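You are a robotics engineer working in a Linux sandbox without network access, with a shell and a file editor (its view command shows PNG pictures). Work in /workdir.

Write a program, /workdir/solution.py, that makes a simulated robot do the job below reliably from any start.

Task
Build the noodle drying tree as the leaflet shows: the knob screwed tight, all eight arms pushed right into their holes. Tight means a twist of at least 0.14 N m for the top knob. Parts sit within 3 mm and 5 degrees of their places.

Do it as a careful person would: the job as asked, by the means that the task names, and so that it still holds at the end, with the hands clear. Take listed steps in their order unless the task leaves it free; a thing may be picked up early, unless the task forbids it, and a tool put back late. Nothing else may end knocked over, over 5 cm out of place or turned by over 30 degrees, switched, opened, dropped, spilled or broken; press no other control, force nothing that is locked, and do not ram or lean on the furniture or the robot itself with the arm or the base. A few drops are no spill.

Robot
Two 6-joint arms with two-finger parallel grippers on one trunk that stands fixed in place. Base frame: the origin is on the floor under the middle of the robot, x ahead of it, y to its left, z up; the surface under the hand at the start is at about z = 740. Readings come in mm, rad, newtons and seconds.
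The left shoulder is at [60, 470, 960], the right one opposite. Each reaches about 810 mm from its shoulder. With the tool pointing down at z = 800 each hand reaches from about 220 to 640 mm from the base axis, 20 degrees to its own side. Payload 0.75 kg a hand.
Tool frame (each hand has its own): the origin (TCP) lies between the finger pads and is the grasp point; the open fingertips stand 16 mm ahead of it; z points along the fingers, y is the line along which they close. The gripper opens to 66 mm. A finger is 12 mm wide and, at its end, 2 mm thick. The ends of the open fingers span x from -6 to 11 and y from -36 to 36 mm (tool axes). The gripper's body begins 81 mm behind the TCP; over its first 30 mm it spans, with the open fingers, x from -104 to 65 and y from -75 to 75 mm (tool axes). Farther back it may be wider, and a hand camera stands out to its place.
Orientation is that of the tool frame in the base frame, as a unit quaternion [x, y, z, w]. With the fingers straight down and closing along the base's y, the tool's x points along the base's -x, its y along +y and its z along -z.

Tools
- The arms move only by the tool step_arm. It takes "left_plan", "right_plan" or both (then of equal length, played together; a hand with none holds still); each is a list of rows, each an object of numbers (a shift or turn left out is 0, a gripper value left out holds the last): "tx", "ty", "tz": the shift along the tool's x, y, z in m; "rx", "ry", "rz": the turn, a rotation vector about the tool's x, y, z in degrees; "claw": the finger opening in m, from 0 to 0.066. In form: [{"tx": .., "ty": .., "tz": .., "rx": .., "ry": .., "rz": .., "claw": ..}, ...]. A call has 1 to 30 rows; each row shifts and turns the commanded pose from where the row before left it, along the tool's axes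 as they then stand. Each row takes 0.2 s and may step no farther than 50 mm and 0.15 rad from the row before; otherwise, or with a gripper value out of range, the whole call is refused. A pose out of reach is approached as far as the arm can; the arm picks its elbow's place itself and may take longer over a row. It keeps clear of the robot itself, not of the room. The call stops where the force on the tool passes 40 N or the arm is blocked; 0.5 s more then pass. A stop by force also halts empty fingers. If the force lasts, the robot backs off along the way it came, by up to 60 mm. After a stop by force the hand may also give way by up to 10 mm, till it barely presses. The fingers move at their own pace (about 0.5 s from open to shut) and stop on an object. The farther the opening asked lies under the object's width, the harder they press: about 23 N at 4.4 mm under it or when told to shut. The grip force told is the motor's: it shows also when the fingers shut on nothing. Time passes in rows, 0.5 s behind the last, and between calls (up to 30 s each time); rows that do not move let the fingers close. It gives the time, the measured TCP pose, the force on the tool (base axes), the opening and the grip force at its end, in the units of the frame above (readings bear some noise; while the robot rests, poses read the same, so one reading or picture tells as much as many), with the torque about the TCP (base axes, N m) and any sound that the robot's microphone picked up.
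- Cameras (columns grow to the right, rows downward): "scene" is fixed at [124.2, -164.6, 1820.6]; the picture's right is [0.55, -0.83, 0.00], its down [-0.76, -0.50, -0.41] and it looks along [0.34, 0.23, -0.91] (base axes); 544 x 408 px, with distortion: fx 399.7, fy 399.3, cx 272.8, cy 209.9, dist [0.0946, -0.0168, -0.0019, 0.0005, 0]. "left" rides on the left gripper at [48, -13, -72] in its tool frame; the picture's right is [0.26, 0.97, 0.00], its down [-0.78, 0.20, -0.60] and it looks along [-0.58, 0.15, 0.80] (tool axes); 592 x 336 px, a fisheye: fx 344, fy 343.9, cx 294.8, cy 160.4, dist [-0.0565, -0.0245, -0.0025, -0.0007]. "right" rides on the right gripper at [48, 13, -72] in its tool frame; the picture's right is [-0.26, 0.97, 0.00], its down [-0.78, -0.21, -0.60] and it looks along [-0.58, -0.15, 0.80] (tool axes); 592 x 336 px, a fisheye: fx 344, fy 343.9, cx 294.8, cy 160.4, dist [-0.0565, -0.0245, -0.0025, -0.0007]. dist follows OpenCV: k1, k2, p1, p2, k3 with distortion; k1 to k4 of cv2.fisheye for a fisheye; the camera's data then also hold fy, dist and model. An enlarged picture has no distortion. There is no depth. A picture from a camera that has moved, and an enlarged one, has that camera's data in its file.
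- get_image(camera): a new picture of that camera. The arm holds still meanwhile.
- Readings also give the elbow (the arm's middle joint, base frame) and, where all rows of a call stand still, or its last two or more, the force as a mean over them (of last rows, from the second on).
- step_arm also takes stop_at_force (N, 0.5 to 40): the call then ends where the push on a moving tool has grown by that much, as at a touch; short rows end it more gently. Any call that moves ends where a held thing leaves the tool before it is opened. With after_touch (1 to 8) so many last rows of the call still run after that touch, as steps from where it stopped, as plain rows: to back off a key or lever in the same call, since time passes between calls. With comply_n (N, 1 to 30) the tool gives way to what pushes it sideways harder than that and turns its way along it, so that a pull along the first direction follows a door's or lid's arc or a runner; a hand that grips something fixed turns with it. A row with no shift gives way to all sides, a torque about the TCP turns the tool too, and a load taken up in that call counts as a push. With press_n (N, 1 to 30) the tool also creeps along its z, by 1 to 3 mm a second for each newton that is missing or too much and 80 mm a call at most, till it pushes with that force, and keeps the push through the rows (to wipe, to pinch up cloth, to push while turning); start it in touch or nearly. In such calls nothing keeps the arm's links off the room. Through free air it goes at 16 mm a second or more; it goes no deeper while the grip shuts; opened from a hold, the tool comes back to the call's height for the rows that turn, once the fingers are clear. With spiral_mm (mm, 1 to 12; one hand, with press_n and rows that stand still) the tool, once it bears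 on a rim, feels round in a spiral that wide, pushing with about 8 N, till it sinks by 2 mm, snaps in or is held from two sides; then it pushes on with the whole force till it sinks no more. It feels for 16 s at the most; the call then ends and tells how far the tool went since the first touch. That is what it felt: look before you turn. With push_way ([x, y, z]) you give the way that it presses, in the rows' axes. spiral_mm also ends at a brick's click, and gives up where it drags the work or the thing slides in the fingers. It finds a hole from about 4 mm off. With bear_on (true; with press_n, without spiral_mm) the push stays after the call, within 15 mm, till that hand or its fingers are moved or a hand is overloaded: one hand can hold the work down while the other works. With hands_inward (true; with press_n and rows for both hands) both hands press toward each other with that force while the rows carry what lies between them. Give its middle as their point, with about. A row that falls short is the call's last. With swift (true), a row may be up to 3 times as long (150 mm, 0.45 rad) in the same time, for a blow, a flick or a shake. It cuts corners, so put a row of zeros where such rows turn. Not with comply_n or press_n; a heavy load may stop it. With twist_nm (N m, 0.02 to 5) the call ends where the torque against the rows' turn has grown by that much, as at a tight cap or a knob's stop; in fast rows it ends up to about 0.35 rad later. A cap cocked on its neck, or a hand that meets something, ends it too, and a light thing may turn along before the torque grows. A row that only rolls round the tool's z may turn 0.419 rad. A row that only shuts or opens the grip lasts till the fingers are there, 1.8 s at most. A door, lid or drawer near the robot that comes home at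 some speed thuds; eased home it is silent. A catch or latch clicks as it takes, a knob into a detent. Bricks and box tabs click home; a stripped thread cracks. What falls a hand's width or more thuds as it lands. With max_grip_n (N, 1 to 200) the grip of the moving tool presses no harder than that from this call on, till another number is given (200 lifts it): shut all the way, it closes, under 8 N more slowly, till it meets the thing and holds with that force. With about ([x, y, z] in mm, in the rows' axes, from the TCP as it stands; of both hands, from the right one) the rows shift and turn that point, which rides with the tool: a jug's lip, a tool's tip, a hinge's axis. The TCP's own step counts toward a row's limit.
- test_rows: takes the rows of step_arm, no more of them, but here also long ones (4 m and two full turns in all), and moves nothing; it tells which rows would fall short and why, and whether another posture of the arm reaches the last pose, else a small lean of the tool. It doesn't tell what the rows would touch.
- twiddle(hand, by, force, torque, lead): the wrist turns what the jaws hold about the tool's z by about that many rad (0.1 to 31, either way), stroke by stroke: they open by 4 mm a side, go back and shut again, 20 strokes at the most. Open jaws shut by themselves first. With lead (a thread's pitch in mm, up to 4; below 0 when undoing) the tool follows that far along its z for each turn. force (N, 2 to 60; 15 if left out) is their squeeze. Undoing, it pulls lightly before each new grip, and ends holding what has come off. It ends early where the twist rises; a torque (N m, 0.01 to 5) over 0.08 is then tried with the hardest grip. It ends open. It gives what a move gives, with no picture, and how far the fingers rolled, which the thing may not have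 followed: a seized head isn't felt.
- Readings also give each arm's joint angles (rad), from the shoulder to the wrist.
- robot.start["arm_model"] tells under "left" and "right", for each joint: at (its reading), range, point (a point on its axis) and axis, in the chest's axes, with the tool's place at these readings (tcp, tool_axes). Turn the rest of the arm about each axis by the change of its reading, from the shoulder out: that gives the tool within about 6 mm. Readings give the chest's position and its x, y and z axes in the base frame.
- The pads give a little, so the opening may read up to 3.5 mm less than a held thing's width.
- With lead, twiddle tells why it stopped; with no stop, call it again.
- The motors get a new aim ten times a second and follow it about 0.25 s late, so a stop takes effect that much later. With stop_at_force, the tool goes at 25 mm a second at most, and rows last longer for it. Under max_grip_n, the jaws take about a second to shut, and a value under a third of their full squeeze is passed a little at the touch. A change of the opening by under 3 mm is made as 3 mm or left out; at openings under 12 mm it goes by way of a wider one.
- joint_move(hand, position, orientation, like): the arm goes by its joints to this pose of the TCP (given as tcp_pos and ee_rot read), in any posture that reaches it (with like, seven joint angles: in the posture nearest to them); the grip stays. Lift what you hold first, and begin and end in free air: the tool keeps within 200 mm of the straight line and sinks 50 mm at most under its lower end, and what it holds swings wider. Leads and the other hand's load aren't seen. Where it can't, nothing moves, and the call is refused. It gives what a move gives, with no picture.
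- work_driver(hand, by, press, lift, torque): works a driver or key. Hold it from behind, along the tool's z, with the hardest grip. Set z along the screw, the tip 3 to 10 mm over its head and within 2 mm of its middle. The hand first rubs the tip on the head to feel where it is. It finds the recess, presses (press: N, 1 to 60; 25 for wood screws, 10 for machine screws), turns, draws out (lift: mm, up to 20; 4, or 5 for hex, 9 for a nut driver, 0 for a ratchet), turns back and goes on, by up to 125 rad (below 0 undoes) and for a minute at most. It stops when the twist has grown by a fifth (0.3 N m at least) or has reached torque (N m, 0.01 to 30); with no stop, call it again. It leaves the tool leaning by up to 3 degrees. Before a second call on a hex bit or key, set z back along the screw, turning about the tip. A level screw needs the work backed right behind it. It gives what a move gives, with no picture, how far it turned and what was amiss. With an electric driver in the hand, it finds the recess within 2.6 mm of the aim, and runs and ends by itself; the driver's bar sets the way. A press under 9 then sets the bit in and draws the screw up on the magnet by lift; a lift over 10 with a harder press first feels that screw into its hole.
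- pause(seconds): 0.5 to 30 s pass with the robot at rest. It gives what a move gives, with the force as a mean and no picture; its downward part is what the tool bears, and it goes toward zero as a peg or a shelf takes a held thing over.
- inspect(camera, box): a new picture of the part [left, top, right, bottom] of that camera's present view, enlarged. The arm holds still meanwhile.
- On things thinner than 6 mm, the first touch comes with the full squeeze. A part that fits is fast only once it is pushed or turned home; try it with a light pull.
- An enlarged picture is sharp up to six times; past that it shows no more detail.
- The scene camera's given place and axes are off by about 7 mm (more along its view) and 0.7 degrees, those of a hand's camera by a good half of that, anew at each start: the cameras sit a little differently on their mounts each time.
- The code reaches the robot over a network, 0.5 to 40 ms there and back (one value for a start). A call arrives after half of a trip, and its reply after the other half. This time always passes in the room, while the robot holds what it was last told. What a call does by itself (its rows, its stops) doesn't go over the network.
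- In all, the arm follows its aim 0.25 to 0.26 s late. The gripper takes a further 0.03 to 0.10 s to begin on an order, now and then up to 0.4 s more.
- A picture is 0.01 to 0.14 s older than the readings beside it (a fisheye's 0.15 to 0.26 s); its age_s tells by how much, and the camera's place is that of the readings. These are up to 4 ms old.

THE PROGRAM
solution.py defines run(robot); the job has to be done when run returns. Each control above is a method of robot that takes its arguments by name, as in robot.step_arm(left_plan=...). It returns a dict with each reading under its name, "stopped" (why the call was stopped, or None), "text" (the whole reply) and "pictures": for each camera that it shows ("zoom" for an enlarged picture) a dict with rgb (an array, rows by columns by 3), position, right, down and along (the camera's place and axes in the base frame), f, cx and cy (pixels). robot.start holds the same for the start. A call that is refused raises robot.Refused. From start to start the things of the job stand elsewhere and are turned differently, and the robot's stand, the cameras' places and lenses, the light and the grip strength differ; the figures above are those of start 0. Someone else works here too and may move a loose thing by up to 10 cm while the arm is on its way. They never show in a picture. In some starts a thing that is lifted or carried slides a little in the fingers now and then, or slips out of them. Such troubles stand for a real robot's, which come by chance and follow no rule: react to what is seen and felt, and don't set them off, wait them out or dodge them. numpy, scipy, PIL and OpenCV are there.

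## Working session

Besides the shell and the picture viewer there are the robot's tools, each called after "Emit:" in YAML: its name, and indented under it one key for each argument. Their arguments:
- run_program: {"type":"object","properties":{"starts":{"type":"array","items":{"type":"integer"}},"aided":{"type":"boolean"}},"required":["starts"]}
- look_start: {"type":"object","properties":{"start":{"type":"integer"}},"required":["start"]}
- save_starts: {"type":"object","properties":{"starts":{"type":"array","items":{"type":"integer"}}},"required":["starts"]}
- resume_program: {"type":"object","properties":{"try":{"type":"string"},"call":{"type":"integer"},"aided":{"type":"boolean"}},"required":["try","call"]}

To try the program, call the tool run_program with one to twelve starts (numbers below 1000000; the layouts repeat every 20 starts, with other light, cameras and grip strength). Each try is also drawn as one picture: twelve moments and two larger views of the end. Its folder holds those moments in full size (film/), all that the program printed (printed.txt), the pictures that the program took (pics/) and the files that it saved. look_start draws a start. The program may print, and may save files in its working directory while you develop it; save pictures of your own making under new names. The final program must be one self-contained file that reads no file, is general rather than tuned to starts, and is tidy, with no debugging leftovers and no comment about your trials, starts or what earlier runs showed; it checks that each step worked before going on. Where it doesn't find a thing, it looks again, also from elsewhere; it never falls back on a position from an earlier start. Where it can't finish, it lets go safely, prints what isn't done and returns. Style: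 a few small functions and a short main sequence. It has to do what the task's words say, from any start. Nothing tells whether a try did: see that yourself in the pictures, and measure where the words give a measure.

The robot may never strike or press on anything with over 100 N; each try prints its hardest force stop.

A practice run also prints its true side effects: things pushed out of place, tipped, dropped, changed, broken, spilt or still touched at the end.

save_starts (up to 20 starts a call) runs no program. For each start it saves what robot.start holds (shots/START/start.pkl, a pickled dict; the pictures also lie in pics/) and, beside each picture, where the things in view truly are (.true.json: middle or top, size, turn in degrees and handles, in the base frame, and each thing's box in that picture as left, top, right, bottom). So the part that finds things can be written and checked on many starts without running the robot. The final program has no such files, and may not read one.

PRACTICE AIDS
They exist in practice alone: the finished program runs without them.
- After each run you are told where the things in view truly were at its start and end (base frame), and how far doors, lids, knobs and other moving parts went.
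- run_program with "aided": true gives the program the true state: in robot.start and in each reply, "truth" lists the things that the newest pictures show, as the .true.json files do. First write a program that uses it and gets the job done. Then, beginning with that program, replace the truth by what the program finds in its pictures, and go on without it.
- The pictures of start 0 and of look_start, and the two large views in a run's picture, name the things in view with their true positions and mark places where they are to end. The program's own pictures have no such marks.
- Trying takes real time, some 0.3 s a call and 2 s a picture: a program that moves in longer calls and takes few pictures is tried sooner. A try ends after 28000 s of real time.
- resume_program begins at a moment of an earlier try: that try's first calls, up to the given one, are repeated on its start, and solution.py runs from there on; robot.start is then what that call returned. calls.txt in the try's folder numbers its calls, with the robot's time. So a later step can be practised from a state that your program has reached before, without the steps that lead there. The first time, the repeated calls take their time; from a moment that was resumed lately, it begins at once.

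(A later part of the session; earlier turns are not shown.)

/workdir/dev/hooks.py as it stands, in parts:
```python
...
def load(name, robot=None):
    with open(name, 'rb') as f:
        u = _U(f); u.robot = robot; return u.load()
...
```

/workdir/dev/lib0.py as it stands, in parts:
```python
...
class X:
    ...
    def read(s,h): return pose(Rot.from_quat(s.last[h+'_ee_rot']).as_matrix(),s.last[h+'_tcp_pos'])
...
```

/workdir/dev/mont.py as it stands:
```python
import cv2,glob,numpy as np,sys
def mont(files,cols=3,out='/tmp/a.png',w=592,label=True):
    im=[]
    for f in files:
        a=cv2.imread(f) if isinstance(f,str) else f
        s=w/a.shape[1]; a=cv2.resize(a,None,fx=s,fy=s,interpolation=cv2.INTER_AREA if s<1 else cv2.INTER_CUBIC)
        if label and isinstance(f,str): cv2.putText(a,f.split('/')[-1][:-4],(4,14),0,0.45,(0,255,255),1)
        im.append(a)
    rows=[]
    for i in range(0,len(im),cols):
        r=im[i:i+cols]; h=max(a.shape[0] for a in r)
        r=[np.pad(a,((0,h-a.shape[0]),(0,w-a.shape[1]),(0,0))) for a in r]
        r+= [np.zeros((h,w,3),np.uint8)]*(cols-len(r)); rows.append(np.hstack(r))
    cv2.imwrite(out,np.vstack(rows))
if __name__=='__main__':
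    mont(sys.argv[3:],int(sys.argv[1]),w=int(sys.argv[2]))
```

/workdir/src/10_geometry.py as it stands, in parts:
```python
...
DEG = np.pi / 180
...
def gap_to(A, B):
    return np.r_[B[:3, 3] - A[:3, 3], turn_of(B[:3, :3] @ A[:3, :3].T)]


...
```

```bash
cd /workdir; cat src/50_workshop.py src/55_survey.py src/60_handle.py
```

```text
# ---------------------------------------------------------------- the workshop

TUCKED = -0.35, 1.5


def spread(mm, degrees):
    """Spreads for a pose; each may be one number or three, in base axes."""
    return np.r_[np.broadcast_to(mm, 3), np.broadcast_to(degrees, 3) * DEG] + 1e-6


class Room:
    """What one arm and its load have to keep clear of, as things stand now."""

    def __init__(self, shop, arm, without=()):
        self.arm, partner = arm, shop.partner(arm)
        self.load = [(t.shape, inv(arm.T) @ t.T) for t in shop.things if t.rides_on(arm)]
        standing = [(t.shape, t.T) for t in shop.things if not t.rides_on(arm) and t not in without] + shop.keep_out
        self.large = [(shape, inv(T)) for shape, T in standing if shape.solids[0].radius > 100]
        self.points = np.vstack([apply(T, shape.skin) for shape, T in standing] + [np.zeros((1, 3))])
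        self.partner = np.vstack([apply(T, shape.skin) for shape, T in partner.body(partner.q, partner.gap)])

    def clearance(self, q, gap, loaded=False):
        least, tool = 100.0, self.arm.forward(q)
        for shape, T in self.arm.body(q, gap) + [(shape, tool @ grip) for shape, grip in self.load if loaded]:
            corners, back = apply(T, shape.corners), inv(T)
            least = min(least, corners[:, 2].min() - TABLE, shape.distance(apply(back, self.points)),
                        shape.distance(apply(back, self.partner)) - 10,
                        *(large.distance(apply(N, corners)) for large, N in self.large))
        return least

    def route(self, goal):
        """Postures between which the arm can swing to the goal, or None."""
        arm, start, gap = self.arm, self.arm.q, self.arm.gap
        ends = self.clearance(start, gap, True), self.clearance(goal, gap, True)

        def is_free(path):
            legs = [between(arm, a, b, 20) for a, b in zip(path, path[1:])]
            steps = [q for leg in legs for q in leg]
            return all(self.clearance(steps[k], gap, True) > min(25, ends[0] - 2 + 3 * k, ends[1] - 2 + 3 * (len(steps) - 1 - k))
                       for k in sorted(range(len(steps)), key=lambda k: k % 5))

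        def ways_out(q):
            """Postures to pass on leaving q: raised, drawn in, backed off, or with the arm tucked up."""
            T = arm.forward(q)
            inward = unit((arm.shoulder - T[:3, 3]) * [1, 1, 0])
            shifts = (70, 0, 0), (0, 0, 70), (150, 40, 0), (60, 0, 120), (230, 100, 0), (100, 180, 0)
            found = [(norm(s), arm.solve(pose(s[0] * UP + s[1] * inward - s[2] * T[:3, 2]) @ T, q)) for s in shifts]
            found = [(length, [q, p]) for length, p in found if p is not None]
            return [(0, [q])] + found + [(400 + length, way + [np.r_[q[0], TUCKED, q[3:]]]) for length, way in found[:2]]

        for (_, out), (_, back) in sorted(itertools.product(ways_out(start), ways_out(goal)), key=lambda p: p[0][0] + p[1][0]):
            if is_free(out + back[::-1]):
                return out + back[::-1]
        return None


def between(arm, a, b, step):
    """Postures from a to b, about step apart at the tool."""
    ways = [gap_to(arm.forward(a + (b - a) * s), arm.forward(a + (b - a) * (s + 0.25))) for s in (0, 0.25, 0.5, 0.75)]
    length = max(sum(max(norm(way[:3]), 250 * norm(way[3:])) for way in ways), 150 * np.abs(b - a).max())
    count = int(np.ceil(length / step - 0.01))
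    return [a + (b - a) * (k + 1) / count for k in range(count)]


def placed(view):
    """A hand's view, placed by its arm's calibration."""
    q = view.angles + view.arm.offset
    view.T = view.arm.forward(q) @ view.arm.camera
    view.screens = [(shape, inv(view.T) @ T) for shape, T in view.arm.body(q, view.gap)[:2] + view.beside]
    return view


class Workshop:
    """The two arms and what is known of the things on the table."""

    def __init__(self, robot):
        self.robot, readings = robot, dict(robot.start)
        self.left, self.right = Arm(robot, 'left', readings), Arm(robot, 'right', readings)
        self.things, self.keep_out = [], []

    def partner(self, arm):
        return self.right if arm is self.left else self.left

    def all(self, kind):
        return [thing for thing in self.things if thing.kind == kind]

    def __getitem__(self, kind):
        return self.all(kind)[0]

    def travel(self, arm, goal):
        """Swing the arm to a posture by a free way."""
        route = Room(self, arm).route(goal)
        if route is None:
            raise Trouble(f'no free way for the {arm.side} arm')
        steps = [q for a, b in zip(route, route[1:]) for q in between(arm, a, b, 6)]
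        for straight_wrist, stretch in itertools.groupby(steps, key=lambda q: abs(q[4]) < 0.16):
            stretch = list(stretch)
            if straight_wrist:
                arm.swing(stretch[-1])
            else:
                eased = 0.5 - 0.5 * np.cos(np.linspace(0, np.pi, len(stretch) // 4 + 3)[1:])
                arm.follow([stretch[k] for k in np.round(eased * (len(stretch) - 1)).astype(int)])

    def look(self, arm, points=None):
        """A view from the arm's camera, enlarged around the points if there are any."""
        arm.call('pause', seconds=0.5)
        if points is None:
            picture = self.robot.get_image(camera=arm.side)['pictures'][arm.side]
        else:
            window = Lens(arm.picture).window(apply(inv(arm.T @ arm.camera), points))
            picture = self.robot.inspect(camera=arm.side, box=window)['pictures']['zoom']
        view = View(picture)
        view.arm, view.angles, view.gap = arm, arm.angles(view.told @ inv(arm.told_camera)), arm.gap
        view.poses = {thing: thing.T @ inv(thing.place) for thing in self.things}
        partner = self.partner(arm)
        view.beside = partner.body(partner.q, partner.gap)
        return placed(view)

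    def refine(self, views, loose, shaky=(), reach=6.0):
        """Fit the poses of the loose things {thing: spread}, carriers first, and of the shaky views' cameras.

        Returns, for each thing, the least share of its outline that a view found an edge for.
        """
        things, shaky = list(loose), list(shaky)
        poses = [thing.T for thing in things]
        then = [[view.poses[t] @ t.place if isinstance(t.carrier, Arm) else t.T for t in things] for view in views]
        for view in views:
            view.screens = view.screens + [(t.shape, inv(view.T) @ t.T) for t in self.things if t not in loose]

        def moved(stood, x):
            shifts = {}
            for thing, T, dx in zip(things, stood, x.reshape(-1, 6)):
                shifts[thing] = shifts.get(thing.carrier, np.eye(4)) @ nudged(T, dx) @ inv(T)
            return [shifts[thing] @ T for thing, T in zip(things, stood)]

        def model(x):
            sway = dict(zip(shaky, x.reshape(-1, 6)[len(things):]))
            cameras = [inv(nudged(view.T, sway[view]) if view in sway else view.T) for view in views]
            return [camera @ T for camera, stood in zip(cameras, then) for T in moved(stood, x)]

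        spreads = np.concatenate([*loose.values()] + [spread(1.5, 0.3)] * len(shaky))
        x = None
        for grain, reaches in (reach / 10, (10, 7, 5)), (reach / 25, (7, 4)), (reach / 60, (5, 3, 2.5)):
            coarse = [v.shrunk(grain * v.f[0] / max(norm(v.T[:3, 3] - poses[0][:3, 3]), 80)) for v in views]
            x, found, count = fit([(v, t.shape) for v in coarse for t in things], model, spreads, reaches, x)
        for thing, T in zip(things, moved(poses, x)):
            thing.T = T
        for view, dx in zip(shaky, x.reshape(-1, 6)[len(things):]):
            view.T = nudged(view.T, dx)
        found = np.where(count > 10, found, np.inf).reshape(len(views), -1).min(0)
        return dict(zip(things, np.where(found > 1, 0, found)))

    def watch(self, arm, point, azimuth, dip, subjects=(), distance=200):
        """Bring the arm's camera to look at a point, as nearly as it can in that azimuth and that steeply down."""
        partner, room, options = self.partner(arm), Room(self, arm), []
        for aside, steeper, farther, roll in itertools.product(range(-45, 46, 15), (0, -10, 12, 25), (0, 50, 110), (0, 30, -30)):
            q = arm.viewing(point, azimuth + aside * DEG, dip + steeper * DEG, distance + farther, roll * DEG)
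            if q is not None:
                options.append((0.5 * strain(q) + abs(aside) / 20 + abs(steeper) / 15 + farther / 70 + abs(roll) / 80, q))
        screens = partner.body(partner.q, partner.gap) + [(t.shape, t.T) for t in self.things if t not in subjects]
        for _, q in sorted(options, key=lambda option: option[0])[:120]:
            eye = (arm.forward(q) @ arm.camera)[:3, 3]
            hidden = np.any([solid.hides(apply(inv(T), eye), apply(inv(T), around(point, 14)))
                             for shape, T in screens for solid in shape.solids], 0)
            if abs(q[4]) > 0.2 and hidden.mean() < 0.4 and room.clearance(q, arm.gap, True) > 20 and room.route(q):
                return self.travel(arm, q)
        raise Trouble(f'no place for the {arm.side} camera')


# ---------------------------------------------------------------- the survey

def spot_slab(views, kind, tint, low, high, yaws):
    """A board or the base, found by being redder (tint 1) or bluer (tint -1) than the table."""
    width, depth, height = np.ptp(SHAPES[kind].solids[0].corners, axis=0)
    plan = Plan(views, low, high, TABLE + height, 6)
    edges, (points, ways), options = tint * plan.reddening(), frame(width, depth, 0).outline(UP, 6), []
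    for R in map(yawed, np.radians(yaws)):
        scores = plan.scores(edges, points @ R.T, ways @ R.T)
        options.append((scores.max(), R, plan.points.reshape(-1, 3)[scores.argmax()]))
    score, R, (x, y, _) = max(options, key=lambda option: option[0])
    thing = Thing(kind, pose([x, y, TABLE - SHAPES[kind].corners[:, 2].min()], R))
    thing.score = score
    return thing


def calibrate(shop, views, things, stages, play=0.0):
    """Fit the joints' offsets, the cameras' mounts and the things' places to the views.

    With play, each view's joints may stray by that much from the calibration.
    """
    arms, stood = (shop.left, shop.right), [thing.T for thing in things]
    spreads = np.r_[np.tile(np.r_[np.full(6, 2 * DEG), spread(4, 0.3)], 2), np.tile([50, 50, 0.3], len(things))]
    fixed, spreads = len(spreads), np.r_[spreads, np.full(6 * len(views) * (play > 0), play)]
    x = np.zeros(len(spreads))
    x[:24] = np.ravel([np.r_[arm.offset, gap_to(arm.told_camera, arm.camera)] for arm in arms])

    def model(x):
        errors = dict(zip(arms, x[:24].reshape(2, 12)))
        poses, seen = [slid(T, dx) for T, dx in zip(stood, x[24:fixed].reshape(-1, 3))], []
        for view, stray in itertools.zip_longest(views, x[fixed:].reshape(-1, 6), fillvalue=0):
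            tool = inv(nudged(view.arm.told_camera, errors[view.arm][6:]))
            room = tool @ inv(view.arm.forward(view.angles + errors[view.arm][:6] + stray))
            seen += [room @ T for T in poses] + [tool @ pose([0, side * view.gap / 2, 0]) for side in FINGER_EDGES]
        return seen

    shapes = [thing.shape for thing in things] + list(FINGER_EDGES.values())
    for factor, reaches in stages:
        coarse = [view.shrunk(factor) for view in views]
        x, found, count = fit([(view, shape) for view in coarse for shape in shapes], model, spreads, reaches, x)
        for arm, errors in zip(arms, x[:24].reshape(2, 12)):
            arm.offset, arm.camera = errors[:6], nudged(arm.told_camera, errors[6:])
        views = [placed(view) for view in views]
    for thing, T, dx in zip(things, stood, x[24:fixed].reshape(-1, 3)):
        thing.T = slid(T, dx)
    shop.x = x
    return found.reshape(len(views), -1), count.reshape(len(views), -1)


# ---------------------------------------------------------------- taking and carrying

FLIP = pose(R=turn([np.pi, 0, 0]))
# Per part, in the order of preference: the hand's leans from the part's axis in degrees,
# the heights on that axis to grip at, and how far toward the fingertips it lies.
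GRIPS = {
    'post': ((68, 76, 84), (-46, -34), (0, 8, 12)),
    'long sleeve': ((55, 65, 75), (20, 32), (0, 6)),
    'dark hub': ((42, 48), (5, 7, 9), (2, 6)),
    'short sleeve': ((45, 55, 65), (4, 10), (0, 6)),
    'red hub': ((25, 35, 15), (4, 6, 8), (2, 6)),
    'washer': ((20, 30, 10), (1.5, 3, 4), (11.5,)),
    'knob': ((0,), (2, 5), (8,)),
    'dowel': ((60, 70, 80, 90), (0,), (7, 12)),
}
WIDTHS = {'post': 14, 'long sleeve': 32, 'short sleeve': 32, 'dark hub': 60, 'red hub': 60, 'washer': 38, 'knob': 29.4, 'dowel': 9}


def around(point, radius):
    return point + radius * np.r_[np.eye(3), -np.eye(3)]


def backed(T, distance):
    return T @ pose([0, 0, -distance])


class Seat:
    """A part's place on its anchor. It is reached along -z from the height hover, at any multiple of pitch degrees."""

    def __init__(self, anchor, place, hover, pitch):
        self.anchor, self.place, self.hover = anchor, place, hover
        self.spins, self.spin = np.arange(0, 360, pitch) * DEG, 0.0

    def above(self, height):
        return self.anchor.T @ self.place @ pose([0, 0, height], yawed(self.spin))

    def postures(self, arm, grip):
        """The costs, spins and first postures with which a part in that grip can be seated, best first."""
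        options = []
        for self.spin in self.spins:
            high, low = (arm.solve(self.above(height) @ grip) for height in (self.hover + 12, 0))
            if high is not None and low is not None:
                upward = max((self.above(0) @ grip)[2, 2] + 0.3, 0)
                options.append((strain(high) + strain(low) + 2 * np.abs(high - low).max() + 3 * upward, self.spin, high))
        return sorted(options, key=lambda option: option[0])

    def choose(self, room, grip, gap):
        """Settle on the best spin for which the hand's way is free; returns the first posture or None."""
        for _, self.spin, q in self.postures(room.arm, grip)[:12]:
            path = room.arm.straight(q, self.above(0) @ grip, 25)
            if path and all(room.clearance(p, gap) > 1 for p in [q] + path):
                return q
        return None


def plan_grasp(shop, arm, part, seat, grips):
    """The best free grasp that also reaches the seat: the tool's pose in the part's frame, and the opening."""
    options, seating = [], {}
    for (i, lean), (j, height), (k, depth) in itertools.product(*map(enumerate, grips)):
        for azimuth in range(0, 360, 90 if part.kind == 'post' else 15):
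            grip = pose([0, 0, height], pointing(azimuth * DEG, lean * DEG)) @ pose([-4.5 * (lean > 0), 0, -depth])
            key = i, j, k, azimuth % (360 // len(seat.spins))
            for side in (np.eye(4), FLIP)[:1 if part.kind in ('post', 'knob') else 2]:
                T = part.T @ side @ grip
                q = arm.solve(T) if T[2, 2] < -0.15 else None
                if q is not None:
                    if key not in seating:
                        seating[key] = min([option[0] for option in seat.postures(arm, grip)] + [np.inf])
                    options.append((strain(q) + seating[key] / 2 + 0.2 * (i + j + k) + 3 * abs(T[2, 1]), key, grip, side, q))
    room, blocked = Room(shop, arm, without=[part]), set()
    for cost, key, grip, side, q in sorted(options, key=lambda option: option[0])[:250]:
        for opening in np.minimum(WIDTHS[part.kind] + np.array([16, 9]), OPEN):
            if cost < np.inf and key not in blocked and room.clearance(q, opening) > 1.5:
                path = arm.straight(q, backed(part.T @ side @ grip, 55), 14)
                if path and all(room.clearance(p, opening) > 3 for p in path):
                    if seat.choose(room, grip, WIDTHS[part.kind] + 6) is not None:
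                        part.T = part.T @ side
                        return grip, opening
                    blocked.add(key)
    return None


def take(shop, arm, part, seat):
    grip, opening = plan_grasp(shop, arm, part, seat, GRIPS[part.kind])
    shop.travel(arm, arm.solve(backed(part.T @ grip, 55), arm.solve(part.T @ grip)))
    arm.set_gap(opening)
    T = part.T @ grip
    arm.glide(backed(T, 28))
    arm.settle(backed(T, 28), 1.0)
    arm.glide(T, 6)
    arm.settle(T, 0.8, 2)
    arm.set_gap(0)
    part.ride_on(arm)
    arm.glide(lifted(arm.T, 50))


def carry(shop, arm, part, seat):
    """Bring a held part to hover over its seat."""
    q = seat.choose(Room(shop, arm), inv(part.place), arm.gap + 6)
    if q is None:
        raise Trouble(f'the {arm.side} arm cannot reach the place of the {part.kind}')
    shop.travel(arm, q)
    arm.glide(seat.above(seat.hover) @ inv(part.place), 4)
    arm.settle(seat.above(seat.hover) @ inv(part.place), 1.5)
    arm.relax()


def release(shop, arm, part, anchor):
    """Let go of a part and back off."""
    arm.relax()
    part.ride_on(anchor)
    arm.set_gap(WIDTHS[part.kind] + 12)
    arm.glide(backed(arm.T, 45), 8)
```

```bash
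cd /workdir; cat dev/hooks.py dev/guard.py dev/y1.py dev/t1.py dev/t2.py dev/t4.py
```

```text
# ======== development hooks (never part of the final program)
import pickle, time, os, traceback
np.set_printoptions(precision=2, suppress=True, linewidth=170)
NAMES = {'weighted tree base': 'base', 'square post': 'post', 'thick washer': 'washer', 'top knob': 'knob', 'dowel arm': 'dowel'}
class Counted:
    def __init__(self, robot, n=0):
        self._r, self.n, self.start, self.Refused, self.last_truth = robot, n, robot.start, robot.Refused, robot.start.get('truth')
    def __getattr__(self, name):
        f = getattr(self._r, name)
        def g(**kw):
            self.n += 1
            r = f(**kw)
            if r.get('truth'): self.last_truth = r['truth']
            return r
        return g
SHOP = []
View.__getstate__ = lambda v: {k: x for k, x in v.__dict__.items() if k not in ('lab', 'edge_maps')}
class _P(pickle.Pickler):
    def persistent_id(self, o):
        if isinstance(o, Counted): return 'robot'
        if isinstance(o, type) and o.__name__ in globals() and globals()[o.__name__] is o and o.__name__ in ('Workshop','Arm','Thing','View','Lens','Shape','Solid','Job','Seat'): return 'cls:' + o.__name__
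        for k, v in SHAPES.items():
            if o is v: return 'shape:' + k
        if o is FOREARM_SHAPE: return 'g:FOREARM_SHAPE'
        for k in (1,-1):
            if o is FINGERS[k]: return 'e:FINGERS[%d]'%k
        for k in PALM:
            if o is PALM[k]: return 'e:PALM[%r]'%k
class _U(pickle.Unpickler):
    def persistent_load(self, pid):
        if pid == 'robot': return self.robot
        a, b = pid.split(':')
        return SHAPES[b] if a == 'shape' else eval(b) if a=='e' else globals()[b]
def dump(obj, name):
    with open(name, 'wb') as f: _P(f).dump(obj)
def load(name, robot=None):
    with open(name, 'rb') as f:
        u = _U(f); u.robot = robot; return u.load()
def checkpoint(shop, name):
    shop.n_calls = shop.robot.n
    dump(shop, f'cp_{name}.pkl'); print(f'CHECKPOINT {name} at call {shop.robot.n} t={shop.left.readings["time_s"]:.0f} cpu={time.process_time():.0f}')
def resume(robot, run, name):
    robot = Counted(robot); shop = load(f'/workdir/runs/{run}/cp_{name}.pkl', robot); robot.n = shop.n_calls; SHOP[:] = [shop]
    return shop
def true_things(truth):
    out = []
    for t in truth:
        n = NAMES.get(t['name'], t['name']); a = np.radians(t['yaw']); c = np.array(t['centre'], float)
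        if n not in SHAPES: continue
        if n == 'dowel': c[2] = 762.5; out.append(Thing(n, pose(c, yawed(a) @ turn([0, np.pi / 2, 0]))))
        elif n == 'post':
            out.append(Thing(n, pose(c, yawed(a + np.pi / 2) @ turn([0, np.pi / 2, 0]))))
            out.append(Thing('parts board', pose(c + yawed(a + np.pi / 2) @ [-3, -115, -21], yawed(a + np.pi / 2))))
        else:
            if n == 'washer': c[2] = t['foot_top_z'][0] + 4.5
            out.append(Thing(n, pose(c, yawed(a))))
    D = np.array([t.at for t in out if t.kind == 'dowel'])
    if len(D) > 1:
        d = D[D[:, 1].argmax()] - D[D[:, 1].argmin()]
        out.append(Thing('dowel board', pose([*D.mean(0)[:2], 744], yawed(bearing(d) - np.pi / 2))))
    return out
def show_truth(shop, *kinds, look=True):
    T = shop.robot.get_image(camera='scene').get('truth', []) if look else shop.robot.last_truth or []
    for t in T:
        if NAMES.get(t['name'], t['name']) in kinds: print('   TRUTH', t['name'], t['centre'], 'yaw', t['yaw'], 'tilt', t['tilt'], t['foot_top_z'])
def draw(view, things, scale=1, color=(0, 255, 0)):
    im = cv2.resize(view.picture['rgb'][:, :, ::-1].copy(), None, fx=scale, fy=scale, interpolation=cv2.INTER_CUBIC)
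    items = [(t.shape, inv(view.T) @ t.T) if isinstance(t, Thing) else t for t in things]
    for s, M in items:
        for u in (view.outline(s, M, [i for i in items if i[0] is not s or i[1] is not M], 6.0 / scale)[1] + 0.5) * scale - 0.5:
            cv2.circle(im, tuple((u * 16).round().astype(int)), 10, color, -1, cv2.LINE_AA, 4)
    return im
def dbg(shop, views, things, tag=''):
    os.makedirs('dbg', exist_ok=True)
    for k, v in enumerate(views): cv2.imwrite(f'dbg/{shop.robot.n:04d}_{k}{tag}.jpg', draw(v, things), [1, 90])
def ps(T): return f'{T[:3,3]} z{T[:3,2]} yaw {np.degrees(bearing(T[:3,0])):.1f}'
def gs(g): return f'{g[:3]} {np.degrees(g[3:])}'
_run = run
def run(robot):
    try: _run(robot)
    except Exception:
        if SHOP: checkpoint(SHOP[0], 'crash')
        raise
SCAN = ((450, 150, 40, 70, 450, 0), (450, 300, 20, 80, 350, 0), (600, 300, 20, 60, 400, 0), (450, 300, -20, 40, 450, -90),
        (500, 0, 0, 40, 450, -90), (500, 0, 40, 40, 450, -90), (450, 150, 40, 40, 400, 45), (450, 150, -40, 105, 300, 90))
def resting(arm): return np.array([-0.7 * arm.sign, -0.5, 2.2, 0.0, 1.2, 0.0])
def run(robot):
    shop = Workshop(Counted(robot)); SHOP[:] = [shop]
    shop.keep_out = [(box((150, 1100), (-600, 750), (740, 870)), np.eye(4)), (box((600, 1100), (-600, 750), (870, 1020)), np.eye(4))]
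    truth0 = robot.get_image(camera='scene')['truth']
    shop.travel(shop.right, resting(shop.right))
    views, extra, sweep, truth = [], [], [], []
    for arm in shop.left, shop.right:
        for x, y, aside, dip, distance, roll in SCAN:
            point = np.array([x, y * arm.sign, TABLE])
            q = arm.viewing(point, bearing(point - arm.shoulder) + arm.sign * aside * DEG, dip * DEG, distance, arm.sign * roll * DEG)
            shop.travel(arm, q)
            views.append(shop.look(arm))
            truth = truth + (shop.robot.last_truth or [])
        arm.set_gap(10); extra.append(shop.look(arm))
        arm.set_gap(OPEN)
        shop.travel(arm, resting(arm))
    r = robot.get_image(camera='scene'); truth = truth + r['truth']
    B = [t for t in true_things(truth) if t.kind == 'parts board'][0]
    scene = [View(r['pictures']['scene'])]
    for P in (B.at + [50, 0, 0],):
        scene.append(View(robot.inspect(camera='scene', box=scene[0].window(apply(inv(scene[0].T), P + [[-280,-280,0],[280,-280,0],[280,280,0],[-280,280,0]])))['pictures']['zoom']))
    shop.keep_out[1] = (box((600, 1100), (-600, 50), (870, 1020)), np.eye(4))
    for dx, dy in (-80, -130), (150, -130), (250, 0), (150, 130), (-80, 130), (0, 0):
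        P = B.at + [dx, dy, 0]
        try:
            shop.watch(shop.left, P, 0, 65 * DEG, distance=380); sweep.append(shop.look(shop.left)); truth = truth + (shop.robot.last_truth or [])
        except Trouble as e: print(e)
    print(shop.left.readings['time_s'], time.process_time())
    dump((shop, views, extra, scene, sweep, truth0, truth), 'scan.pkl')
exec(open('/workdir/dev/lib.py').read())
def data(n):
    d=load(glob.glob(f'/workdir/runs/0[23][09]_start{n if n<10 else 100+n}/scan.pkl')[0])
    T={(t['name'],tuple(t['centre'])):t for t in d[-1]}
    return d[:-2]+(true_things(list(T.values())),list(T.values()))
_data = data
def data(n):
    d = _data(n)
    for v in d[1] + d[2] + d[4]: v.beside = [(s, v.T @ M) for s, M in v.screens[2:]]
    return d
def pmap(f, items):
    import multiprocessing as mp
    cv2.setNumThreads(1)
    with mp.Pool(2) as p:
        for r in p.imap(f, items): print(r, flush=True)
def up(im, k=1): return cv2.resize(np.ascontiguousarray(im.transpose(1,0,2)[::-1,::-1]),None,fx=k,fy=k,interpolation=cv2.INTER_CUBIC)
def planim(P): return up((cv2.cvtColor(P.colours/LAB_WEIGHTS,cv2.COLOR_Lab2BGR)*255).astype(np.uint8))
def grey(m): return up(np.repeat(np.uint8(np.clip(m,0,1)*255)[...,None],3,2))
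import os; os.environ['OPENBLAS_NUM_THREADS']='1'
exec(open('/workdir/dev/t1.py').read())
def one(n):
    shop,views,extra,scene,sweep,th,raw=data(n); t0=time.time(); out=f'{n}'
    def err(things): return ' '.join(f"{(t.at-u.at)[:2].round(1)} {np.degrees(wrap(bearing(t.T[:3,0])-bearing(u.T[:3,0]),np.pi/2)):.1f}" for t in things for u in [u for u in th if u.kind==t.kind][:1])
    for k,stages in enumerate(([(12,(6,5,4,3)),(8,(5,4,3))],[(6,(6,4,3)),(3,(6,4,3)),(2,(4,3)),(1,(4,3,2))])):
        things=[spot_slab(views[:8],'parts board',-1,(200,-50),(800,650),range(-30,31,3)),spot_slab(views[8:],'dowel board',-1,(200,-600),(800,100),range(-30,31,3)),spot_slab(views,'base',1,(200,-300),(800,300),range(0,90,3))]
        if k==0: out+=f' spot {np.array([t.score for t in things])} '+err(things)
        f,c=calibrate(shop,views,things,stages)
    out+='\n   -> '+err(things)
    f1=(f*c)[:,:3].sum(1)/c[:,:3].sum(1)
    out+=f" found {f1.mean():.2f} min {f1.min():.2f} fingers {f[:8,3:].mean():.2f} {f[8:,3:].mean():.2f} maxoff {np.degrees(np.abs(np.r_[shop.left.offset,shop.right.offset]).max()):.1f} t={time.time()-t0:.0f}"
    shop.things=things
    for v in sweep: placed(v)
    dump((shop,views,extra,scene,sweep,th,raw),f'/tmp/cal{n}.pkl')
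    return out
pmap(one,range(20))
import os; os.environ['OPENBLAS_NUM_THREADS']='1'
exec(open('/workdir/dev/t1.py').read())
from scipy.optimize import least_squares
class Rb: start=shot(0)
shop=Workshop(Rb); A={'left':shop.left,'right':shop.right}
def one(n):
    out,cal,things=pickle.load(open(f'/tmp/pv{n}.pkl','rb')); res=[]; k=27
    for name,S in (('none',[0]*15),('z',[0,0,1]+[0]*12),('mount',[1]*6+[0]*9),('fore',[0]*6+[1]*6+[0]*3),('len',[0]*12+[1]*3),('mount+len',[1]*6+[0]*6+[1]*3),('all',[1]*15)):
        S=np.array(S)*np.r_[spread(3,.5),spread(2,.4),2,2,2]
        def r(x,parts=False):
            R=[]
            for o in out:
                a=A[o['side']]; e=x[9:].reshape(2,k)[int(o['side']=='right')]; sh,tc,c,off=cal[o['side']]; g=e[12:]*S
                q=o['q']+off+e[:6]*2*DEG
                T=a.forward(q); Fa=a.forearm(q); el=Fa[:3,3]-FOREARM*Fa[:3,0]
                T=pose(g[12]*unit(el-sh)+g[13]*Fa[:3,0]+g[14]*T[:3,2])@pose(sh)@twist(g[:6])@pose(-sh)@Fa@twist(g[6:12])@inv(Fa)@T
                T=T@nudged(c,e[6:12]*spread(.5,.3))
                R.append(o['W']@np.r_[gap_to(o['C'],T),x[:9]*np.tile([10,10,.03],3)])
            if parts: return np.array([norm(v) for v in R])
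            return np.r_[np.ravel(R)/3,x]
        s=least_squares(r,np.zeros(9+2*k),method='lm'); res.append(f'{name} {np.sqrt(np.mean(r(s.x,True)**2)):.1f}')
    G=s.x[9:].reshape(2,k)[:,12:]*S/np.r_[spread(1,1),spread(1,1),1,1,1]
    return f'{n} '+' '.join(res)+f'\n{G.round(1)}'
pmap(one,range(0,20,2))
```

```bash
cd /workdir; cat dev/xlib.py dev/x7lib.py dev/x9.py dev/x12.py; cat dev/lib.py
```

```text
def goto(shop, arm, T):
    q = arm.solve(T); assert q is not None, T
    shop.travel(arm, q)
def around(P, r): return P + r*np.r_[np.eye(3),-np.eye(3)]
def compare(shop, arm, loose, P, azs, dips=(30,40,50,20), r=45, tag='', dist=200):
    O = shop.partner(arm); vs = []
    for az in azs:
        shop.watch(O, P, az, dips[0]*DEG, list(loose), dist)
        O.call('pause', seconds=0.5); print('   holder', arm.T[:3,3], 'observer az', np.degrees(bearing((O.T@O.camera)[:3,2])).round())
        vs.append(shop.look(O, around(P, r)))
    vs.append(shop.look(arm))
    dump((shop, vs), f'v_{tag}.pkl')
    T0 = [t.T for t in loose]
    f = shop.refine(vs, loose, vs[:-1])
    for t, T in zip(loose, T0): print('   ', t.kind, '%.2f' % f[t], gs(gap_to(T, t.T)), ps(t.T))
    dbg(shop, vs, list(loose), tag)
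    return vs
FLOG = []
_play = Arm.play
def _logged(self, rows, **o):
    _play(self, rows, **o)
    FLOG.append((self.side, self.command.copy(), self.angles(self.told), self.reading('ft_force'), self.reading('moment')))
    pickle.dump(FLOG, open('flog.pkl','wb'))
Arm.play = _logged
def st(arm, T): return f"miss {gs(gap_to(arm.T, T))} F {arm.reading('ft_force')} gap {arm.gap} {arm.readings['text'].split('sound')[-1][:60] if 'sound' in arm.readings['text'] else ''}"
def survey_part(shop, arm, part):
    az = bearing(part.at - arm.shoulder)
    arm.set_gap(OPEN) if arm.gap < 60 else None
    shop.watch(arm, part.at, az, 60*DEG, [part, shop['parts board'], shop['dowel board']], 220)
    v = shop.look(arm, around(part.at, 60)); T0 = part.T
    f = shop.refine([v], {part: spread([3,3,.1],[.2,.2,3])}); print('  look', part.kind, f[part], gs(gap_to(T0, part.T))); dbg(shop,[v],[part])
_swing = Arm.swing
def _sw(self, q):
    t, q0 = self.readings['time_s'], self.q; _swing(self, q)
    print('   swing', self.side, 'dq', q - q0, 'dt %.1f' % (self.readings['time_s'] - t), 'miss', np.degrees(q - self.q))
Arm.swing = _sw
STACK = {'long sleeve': (822, 50, 98.5, 15), 'dark hub': (884, 12, 98.5, 90), 'short sleeve': (916, 20, 98.5, 15), 'red hub': (948, 12, 98.5, 90), 'washer': (965.5, 4.5, 114.5, 15), 'knob': (984.5, 14.5, 114.5, 15)}
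def seat_of(shop, kind):
    z, half, entry, pitch = STACK[kind]; z -= 862.5
    s = Seat(shop['post'], pose([0,0,z]), 120.5 + half - z, pitch); s.entry = entry + half - z
    return s
def lower(shop, L, part, seat, h, step=3):
    T = seat.above(h) @ inv(part.place); L.glide(T, step, free=False); print('    lower', part.kind, h, st(L, T)); return (inv(seat.above(h)) @ part.T)[2,3]
def put(shop, L, part, seat):
    post = shop['post']
    for h in (seat.entry + 3,):
        T = seat.above(h) @ inv(part.place); L.glide(T, 6); L.settle(T, .6); print('    entry', st(L, T))
    lag = lower(shop, L, part, seat, seat.entry - 8, 1.5)
    show_truth(shop, 'post', part.kind)
    if lag > 4: return False
    h = seat.entry - 8
    while h > -2:
        h = max(h - 30, -2); lower(shop, L, part, seat, h, 5)
    release(shop, L, part, post); show_truth(shop, 'post', part.kind)
    part.T = seat.above(0)
    return True
def bring(shop, L, kind):
    part, seat, post = shop[kind], seat_of(shop, kind), shop['post']
    L.glide(lifted(L.T, 40))
    survey_part(shop, L, part); take(shop, L, part, seat); print(kind, 'gap', L.gap, ps(part.place)); carry(shop, L, part, seat)
    az = bearing(post.at - shop.right.shoulder)
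    compare(shop, L, {part: spread(3,3), **tree(shop)}, post.at+[0,0,114], (az-25*DEG, az+45*DEG), dips=(20,), tag=kind.replace(' ','_'))
    return part, seat
def tree(shop):
    post = shop['post']
    return {post: spread([2,2,1],[.3,.3,2]), **{t: spread([1,1,.5], 0) if 'hub' not in t.kind else spread(.2,[0,0,1]) for t in shop.things if t.carrier is post and t.kind != 'dowel'}}
def run(robot):
    shop = resume(robot, '020_start4', 'knob'); L, R = shop.left, shop.right
    part, seat, post = shop['knob'], shop.seat, shop['post']
    part.T = pose(part.at, aligning(part.axis, -L.T[:3,2]) @ part.T[:3,:3])
    post.T = pose(post.at + post.axis*114 - UP*114, aligning(post.axis, UP) @ post.T[:3,:3])
    T = seat.above(seat.entry + 3) @ inv(part.place); L.glide(T, 3); L.settle(T, .6); print('    entry', st(L, T))
    for h in (0, -3): lower(shop, L, part, seat, seat.entry + h, 1.5); show_truth(shop, 'knob', 'post')
    goto(shop, R, pose([330,-330,1000], pointing(.3,0)))
    def info(tag): print(tag, 'pos', L.T[:3,3], 'q5 %.2f lag %.2f' % (L.q[5], np.degrees(L.command+L.offset-L.q)[5]), 'M', L.reading('moment'), 'F', L.reading('ft_force'), L.gap, L.reading('grip_force'), L.readings['stopped'], L.readings['text'].split('chest axes')[-1][60:160].replace('\n',' '))
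    def roll(to, rate=0.4, **o):
        c = L.command.copy(); n = int(abs(to - c[5]) / rate) + 1; d = (to - c[5]) / n
        r = L.call('step_arm', left_plan=[dict(rz=float(-d / DEG))]*n, **o); c[5] = to; L.command = c
        if r['stopped']: L.forget_aim()
        return r['stopped']
    info('start'); L.relax(); z0 = L.T[2,3]; P = L.T[:3,3]
    for k in range(9):
        for to in np.arange(L.q[5] - 1.4, -3.0, -1.4):
            s = roll(to, 0.25, twist_nm=0.2); info(' turn')
            if s: break
        show_truth(shop, 'knob', 'post', 'base')
        if s: break
        L.set_gap(40); roll(2.8)
        z0 -= 0.9; T = pose([P[0], P[1], z0], L.T[:3,:3]); L.settle(T, 0.8, 3); L.relax(); L.set_gap(0); info('regrip')
    checkpoint(shop, 'tight')
    for k in range(4):
        s = roll(L.command[5] - 0.05, 0.03); info(' more')
    show_truth(shop, 'knob', 'post', 'base')
    L.set_gap(45); L.glide(lifted(L.T, 60)); show_truth(shop, 'knob', 'post', 'base')
def dtruth(shop, P):
    T = shop.robot.get_image(camera='scene')['truth']
    for t in T:
        n = NAMES.get(t['name'], t['name'])
        if n in ('base', 'red hub') or (n == 'dowel' and t['centre'][2] > 800): print('      T', n, t['centre'], 'yaw', t['yaw'], 'tilt', t['tilt'], t['foot_top_z'] if n=='dowel' else '', end=';')
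    print()
def run(robot):
    shop = resume(robot, '024_start4', 'dowel'); L, R = shop.left, shop.right; seat, d, hub = shop.seat, shop.d, shop['dark hub']
    def tip(h): return (inv(seat.above(h)) @ d.T @ [0,0,-70,1])[:3] + [0,0,70]
    def go(h, step=1.0, free=True):
        R.glide(seat.above(h) @ inv(d.place), step, free); print(h, 'tip off', seat.above(h)[:3,:3] @ tip(h), 'lead', np.degrees(R.command + R.offset - R.q), 'F', R.reading('ft_force'))
    P = seat.above(-50)[:3,3]
    R.glide(seat.above(45) @ inv(d.place), 3)
    for h in (41, 37, 34, 31, 28, 26, 24, 22, 20): go(h)
    dbg(shop, [shop.look(L, around(P, 55))], [d, hub])
    for h in (18, 16, 14, 11, 8, 5, 2, -1, -4):
        go(h, free=False); dtruth(shop, 0)
    dbg(shop, [shop.look(L, around(P, 55))], [d, hub])
import glob,sys,pickle,json,os
for _f in sorted(glob.glob('/workdir/src/*.py')): exec(compile(open(_f).read(),_f,'exec'))
sys.path.insert(0,'/workdir/dev')
from mont import mont
np.set_printoptions(precision=2,suppress=True,linewidth=170)
def shot(n): return pickle.load(open(f'/workdir/shots/{n}/start.pkl','rb'))
def rect(v,x=(150,1000),y=(-700,750),z=740,res=3):
    X,Y=np.meshgrid(np.arange(x[1],x[0],-res),np.arange(y[1],y[0],-res),indexing='ij')
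    p=v.pixels_of(np.stack([X,Y,0*X+z],-1)).astype(np.float32)
    im=cv2.remap(v.picture['rgb'][:,:,::-1].copy(),p,None,cv2.INTER_CUBIC)
    for a in range(200,x[1],100):
        for b in range(-700,y[1],100): cv2.circle(im,(int((y[1]-b)/res),int((x[1]-a)/res)),2 if (b==0 or a==500) else 1,(255,0,0),-1)
    return im
exec(compile(open('/workdir/dev/hooks.py').read(),'hooks','exec'))
```

View /workdir/start0/pics/000_scene.png

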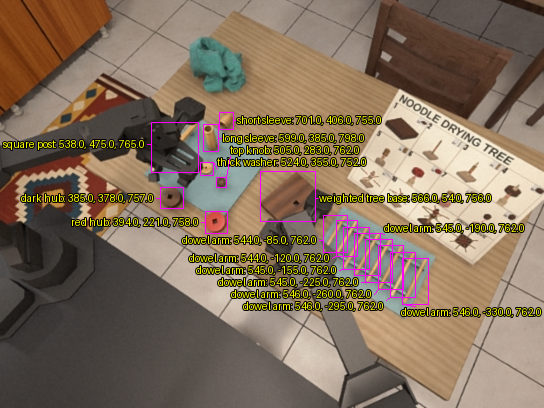

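```bash
cd /workdir; ls /tmp/cal*.pkl | wc -l; ls /tmp/pv*.pkl | wc -l; cat dev/x1.py | head -60
```

```text
40
20
def setup4(robot):
    shop = Workshop(Counted(robot)); L, R = shop.left, shop.right
    L.offset=np.radians([0.14,-0.17,0.28,-0.28,-0.71,0.99]); L.camera=twist(np.r_[-4.97,1.71,2.19,np.radians([-0.06,-0.28,-0.02])])@L.told_camera
    R.offset=np.radians([0.31,-1.17,1.64,-1.94,-2.37,-1.39]); R.camera=twist(np.r_[6.43,0.74,-5.07,np.radians([-0.3,-0.29,0.])])@R.told_camera
    shop.things = true_things(pickle.load(open('/workdir/runs/006_start4/log.pkl','rb'))['log'][0]['truth'])
    return shop
def goto(shop, arm, T):
    q = arm.solve(T, arm.q); assert q is not None, T
    shop.travel(arm, q)
def run(robot):
    shop = setup4(robot); L, R = shop.left, shop.right
    post, base = shop['post'], shop['base']
    goto(shop, R, pose([330,-330,1000], pointing(.3,0)))
    # grasp: tool leaning toward the post's foot
    G = pose([0,0,-114.5+68], pointing(0, 68*DEG))   # in the post's frame: x points down when lying
    print(ps(post.T @ G))
    pre = post.T @ G @ pose([0,0,-60])
    goto(shop, L, pre); print('miss', gs(gap_to(L.T, pre))); L.settle(pre); print('miss', gs(gap_to(L.T, pre)))
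    v = shop.look(L); T0 = post.T
    print(shop.refine([v], {post: spread([2,2,.5],[.3,.3,2]), shop['parts board']: spread([2,2,.5],[.3,.3,2])}), gs(gap_to(T0, post.T))); dbg(shop,[v],shop.things)
    L.set_gap(34)
    L.glide(post.T @ G @ pose([0,0,-15])); print('miss', gs(gap_to(L.T, post.T @ G @ pose([0,0,-15]))))
    L.glide(post.T @ G, 6); print('miss', gs(gap_to(L.T, post.T @ G)))
    L.settle(post.T @ G); print('miss', gs(gap_to(L.T, post.T @ G)))
    L.set_gap(0); print('gap', L.gap, L.reading('grip_force'), 'miss', gs(gap_to(L.T, post.T @ G)))
    post.ride_on(L)
    L.glide(lifted(L.T, 60))
    v = shop.look(L); dbg(shop,[v],[post])
    # upright over the base
    az = bearing(base.at - L.shoulder); yaw = az + wrap(bearing(base.T[:3,0]) - az, np.pi/2)
    target = pose(base.at + [0,0,16+114.5+12], yawed(yaw))
    goto(shop, L, lifted(target, 30) @ inv(post.place)); print(L.q)
    L.glide(target @ inv(post.place)); L.settle(target @ inv(post.place))
    P = base.at + [0,0,26]
    shop.watch(R, P, [(yaw + a*DEG, d*DEG, 200) for a in (110,100,120,90,80) for d in (30,40,50)]); print(R.q, ps(R.T))
    R.call('pause', seconds=0.5)
    pts = P + 40*np.r_[np.eye(3),-np.eye(3)]
    vs = [shop.look(R, pts), shop.look(R), shop.look(L), shop.look(L, pts)]
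    dbg(shop, vs, [post, base], 'a')
    dump((shop,vs), 'v1.pkl')
    T0, T1 = post.T, base.T
    print(shop.refine(vs, {post: spread(3,3), base: spread([2,2,1],[.2,.2,2])}, vs[:2]), gs(gap_to(T0, post.T)), gs(gap_to(T1, base.T)))
    dbg(shop, vs, [post, base], 'b')
    show_truth(shop, 'post', 'base')
    checkpoint(shop, 'post')
```

```bash
cd /workdir; cat > /tmp/b.py <<'E'
exec(open('/workdir/dev/t1.py').read())
G=[]
for n in range(20):
    shop=load(f'/tmp/cal{n}.pkl')[0]
    for a in shop.left,shop.right: G.append(gap_to(a.told_camera,a.camera)*np.r_[1,a.sign,1,a.sign/DEG,1/DEG,a.sign/DEG])
G=np.array(G); print(G.mean(0),G.std(0)); print(G[::2].mean(0),G[1::2].mean(0))
print(shop.left.told_camera, shop.left.shoulder, shop.left.limits)
E
python3 /tmp/b.py
```

```text
[ 1.3   0.22  0.87 -0.06 -0.32 -0.17] [3.53 2.53 3.33 0.3  0.24 0.22]
[ 1.48  0.61  0.84 -0.16 -0.29 -0.25] [ 1.12 -0.18  0.91  0.03 -0.35 -0.09]
[[  0.26  -0.78  -0.58  49.15]
 [  0.97   0.2    0.15 -13.68]
 [ -0.    -0.6    0.8  -71.85]
 [  0.     0.     0.     1.  ]] [ 60. 470. 960.] [[-3.05 -1.82  0.03 -3.05 -1.83 -3.05]
 [ 3.05  1.22  3.11  3.05  2.2   3.05]]
```

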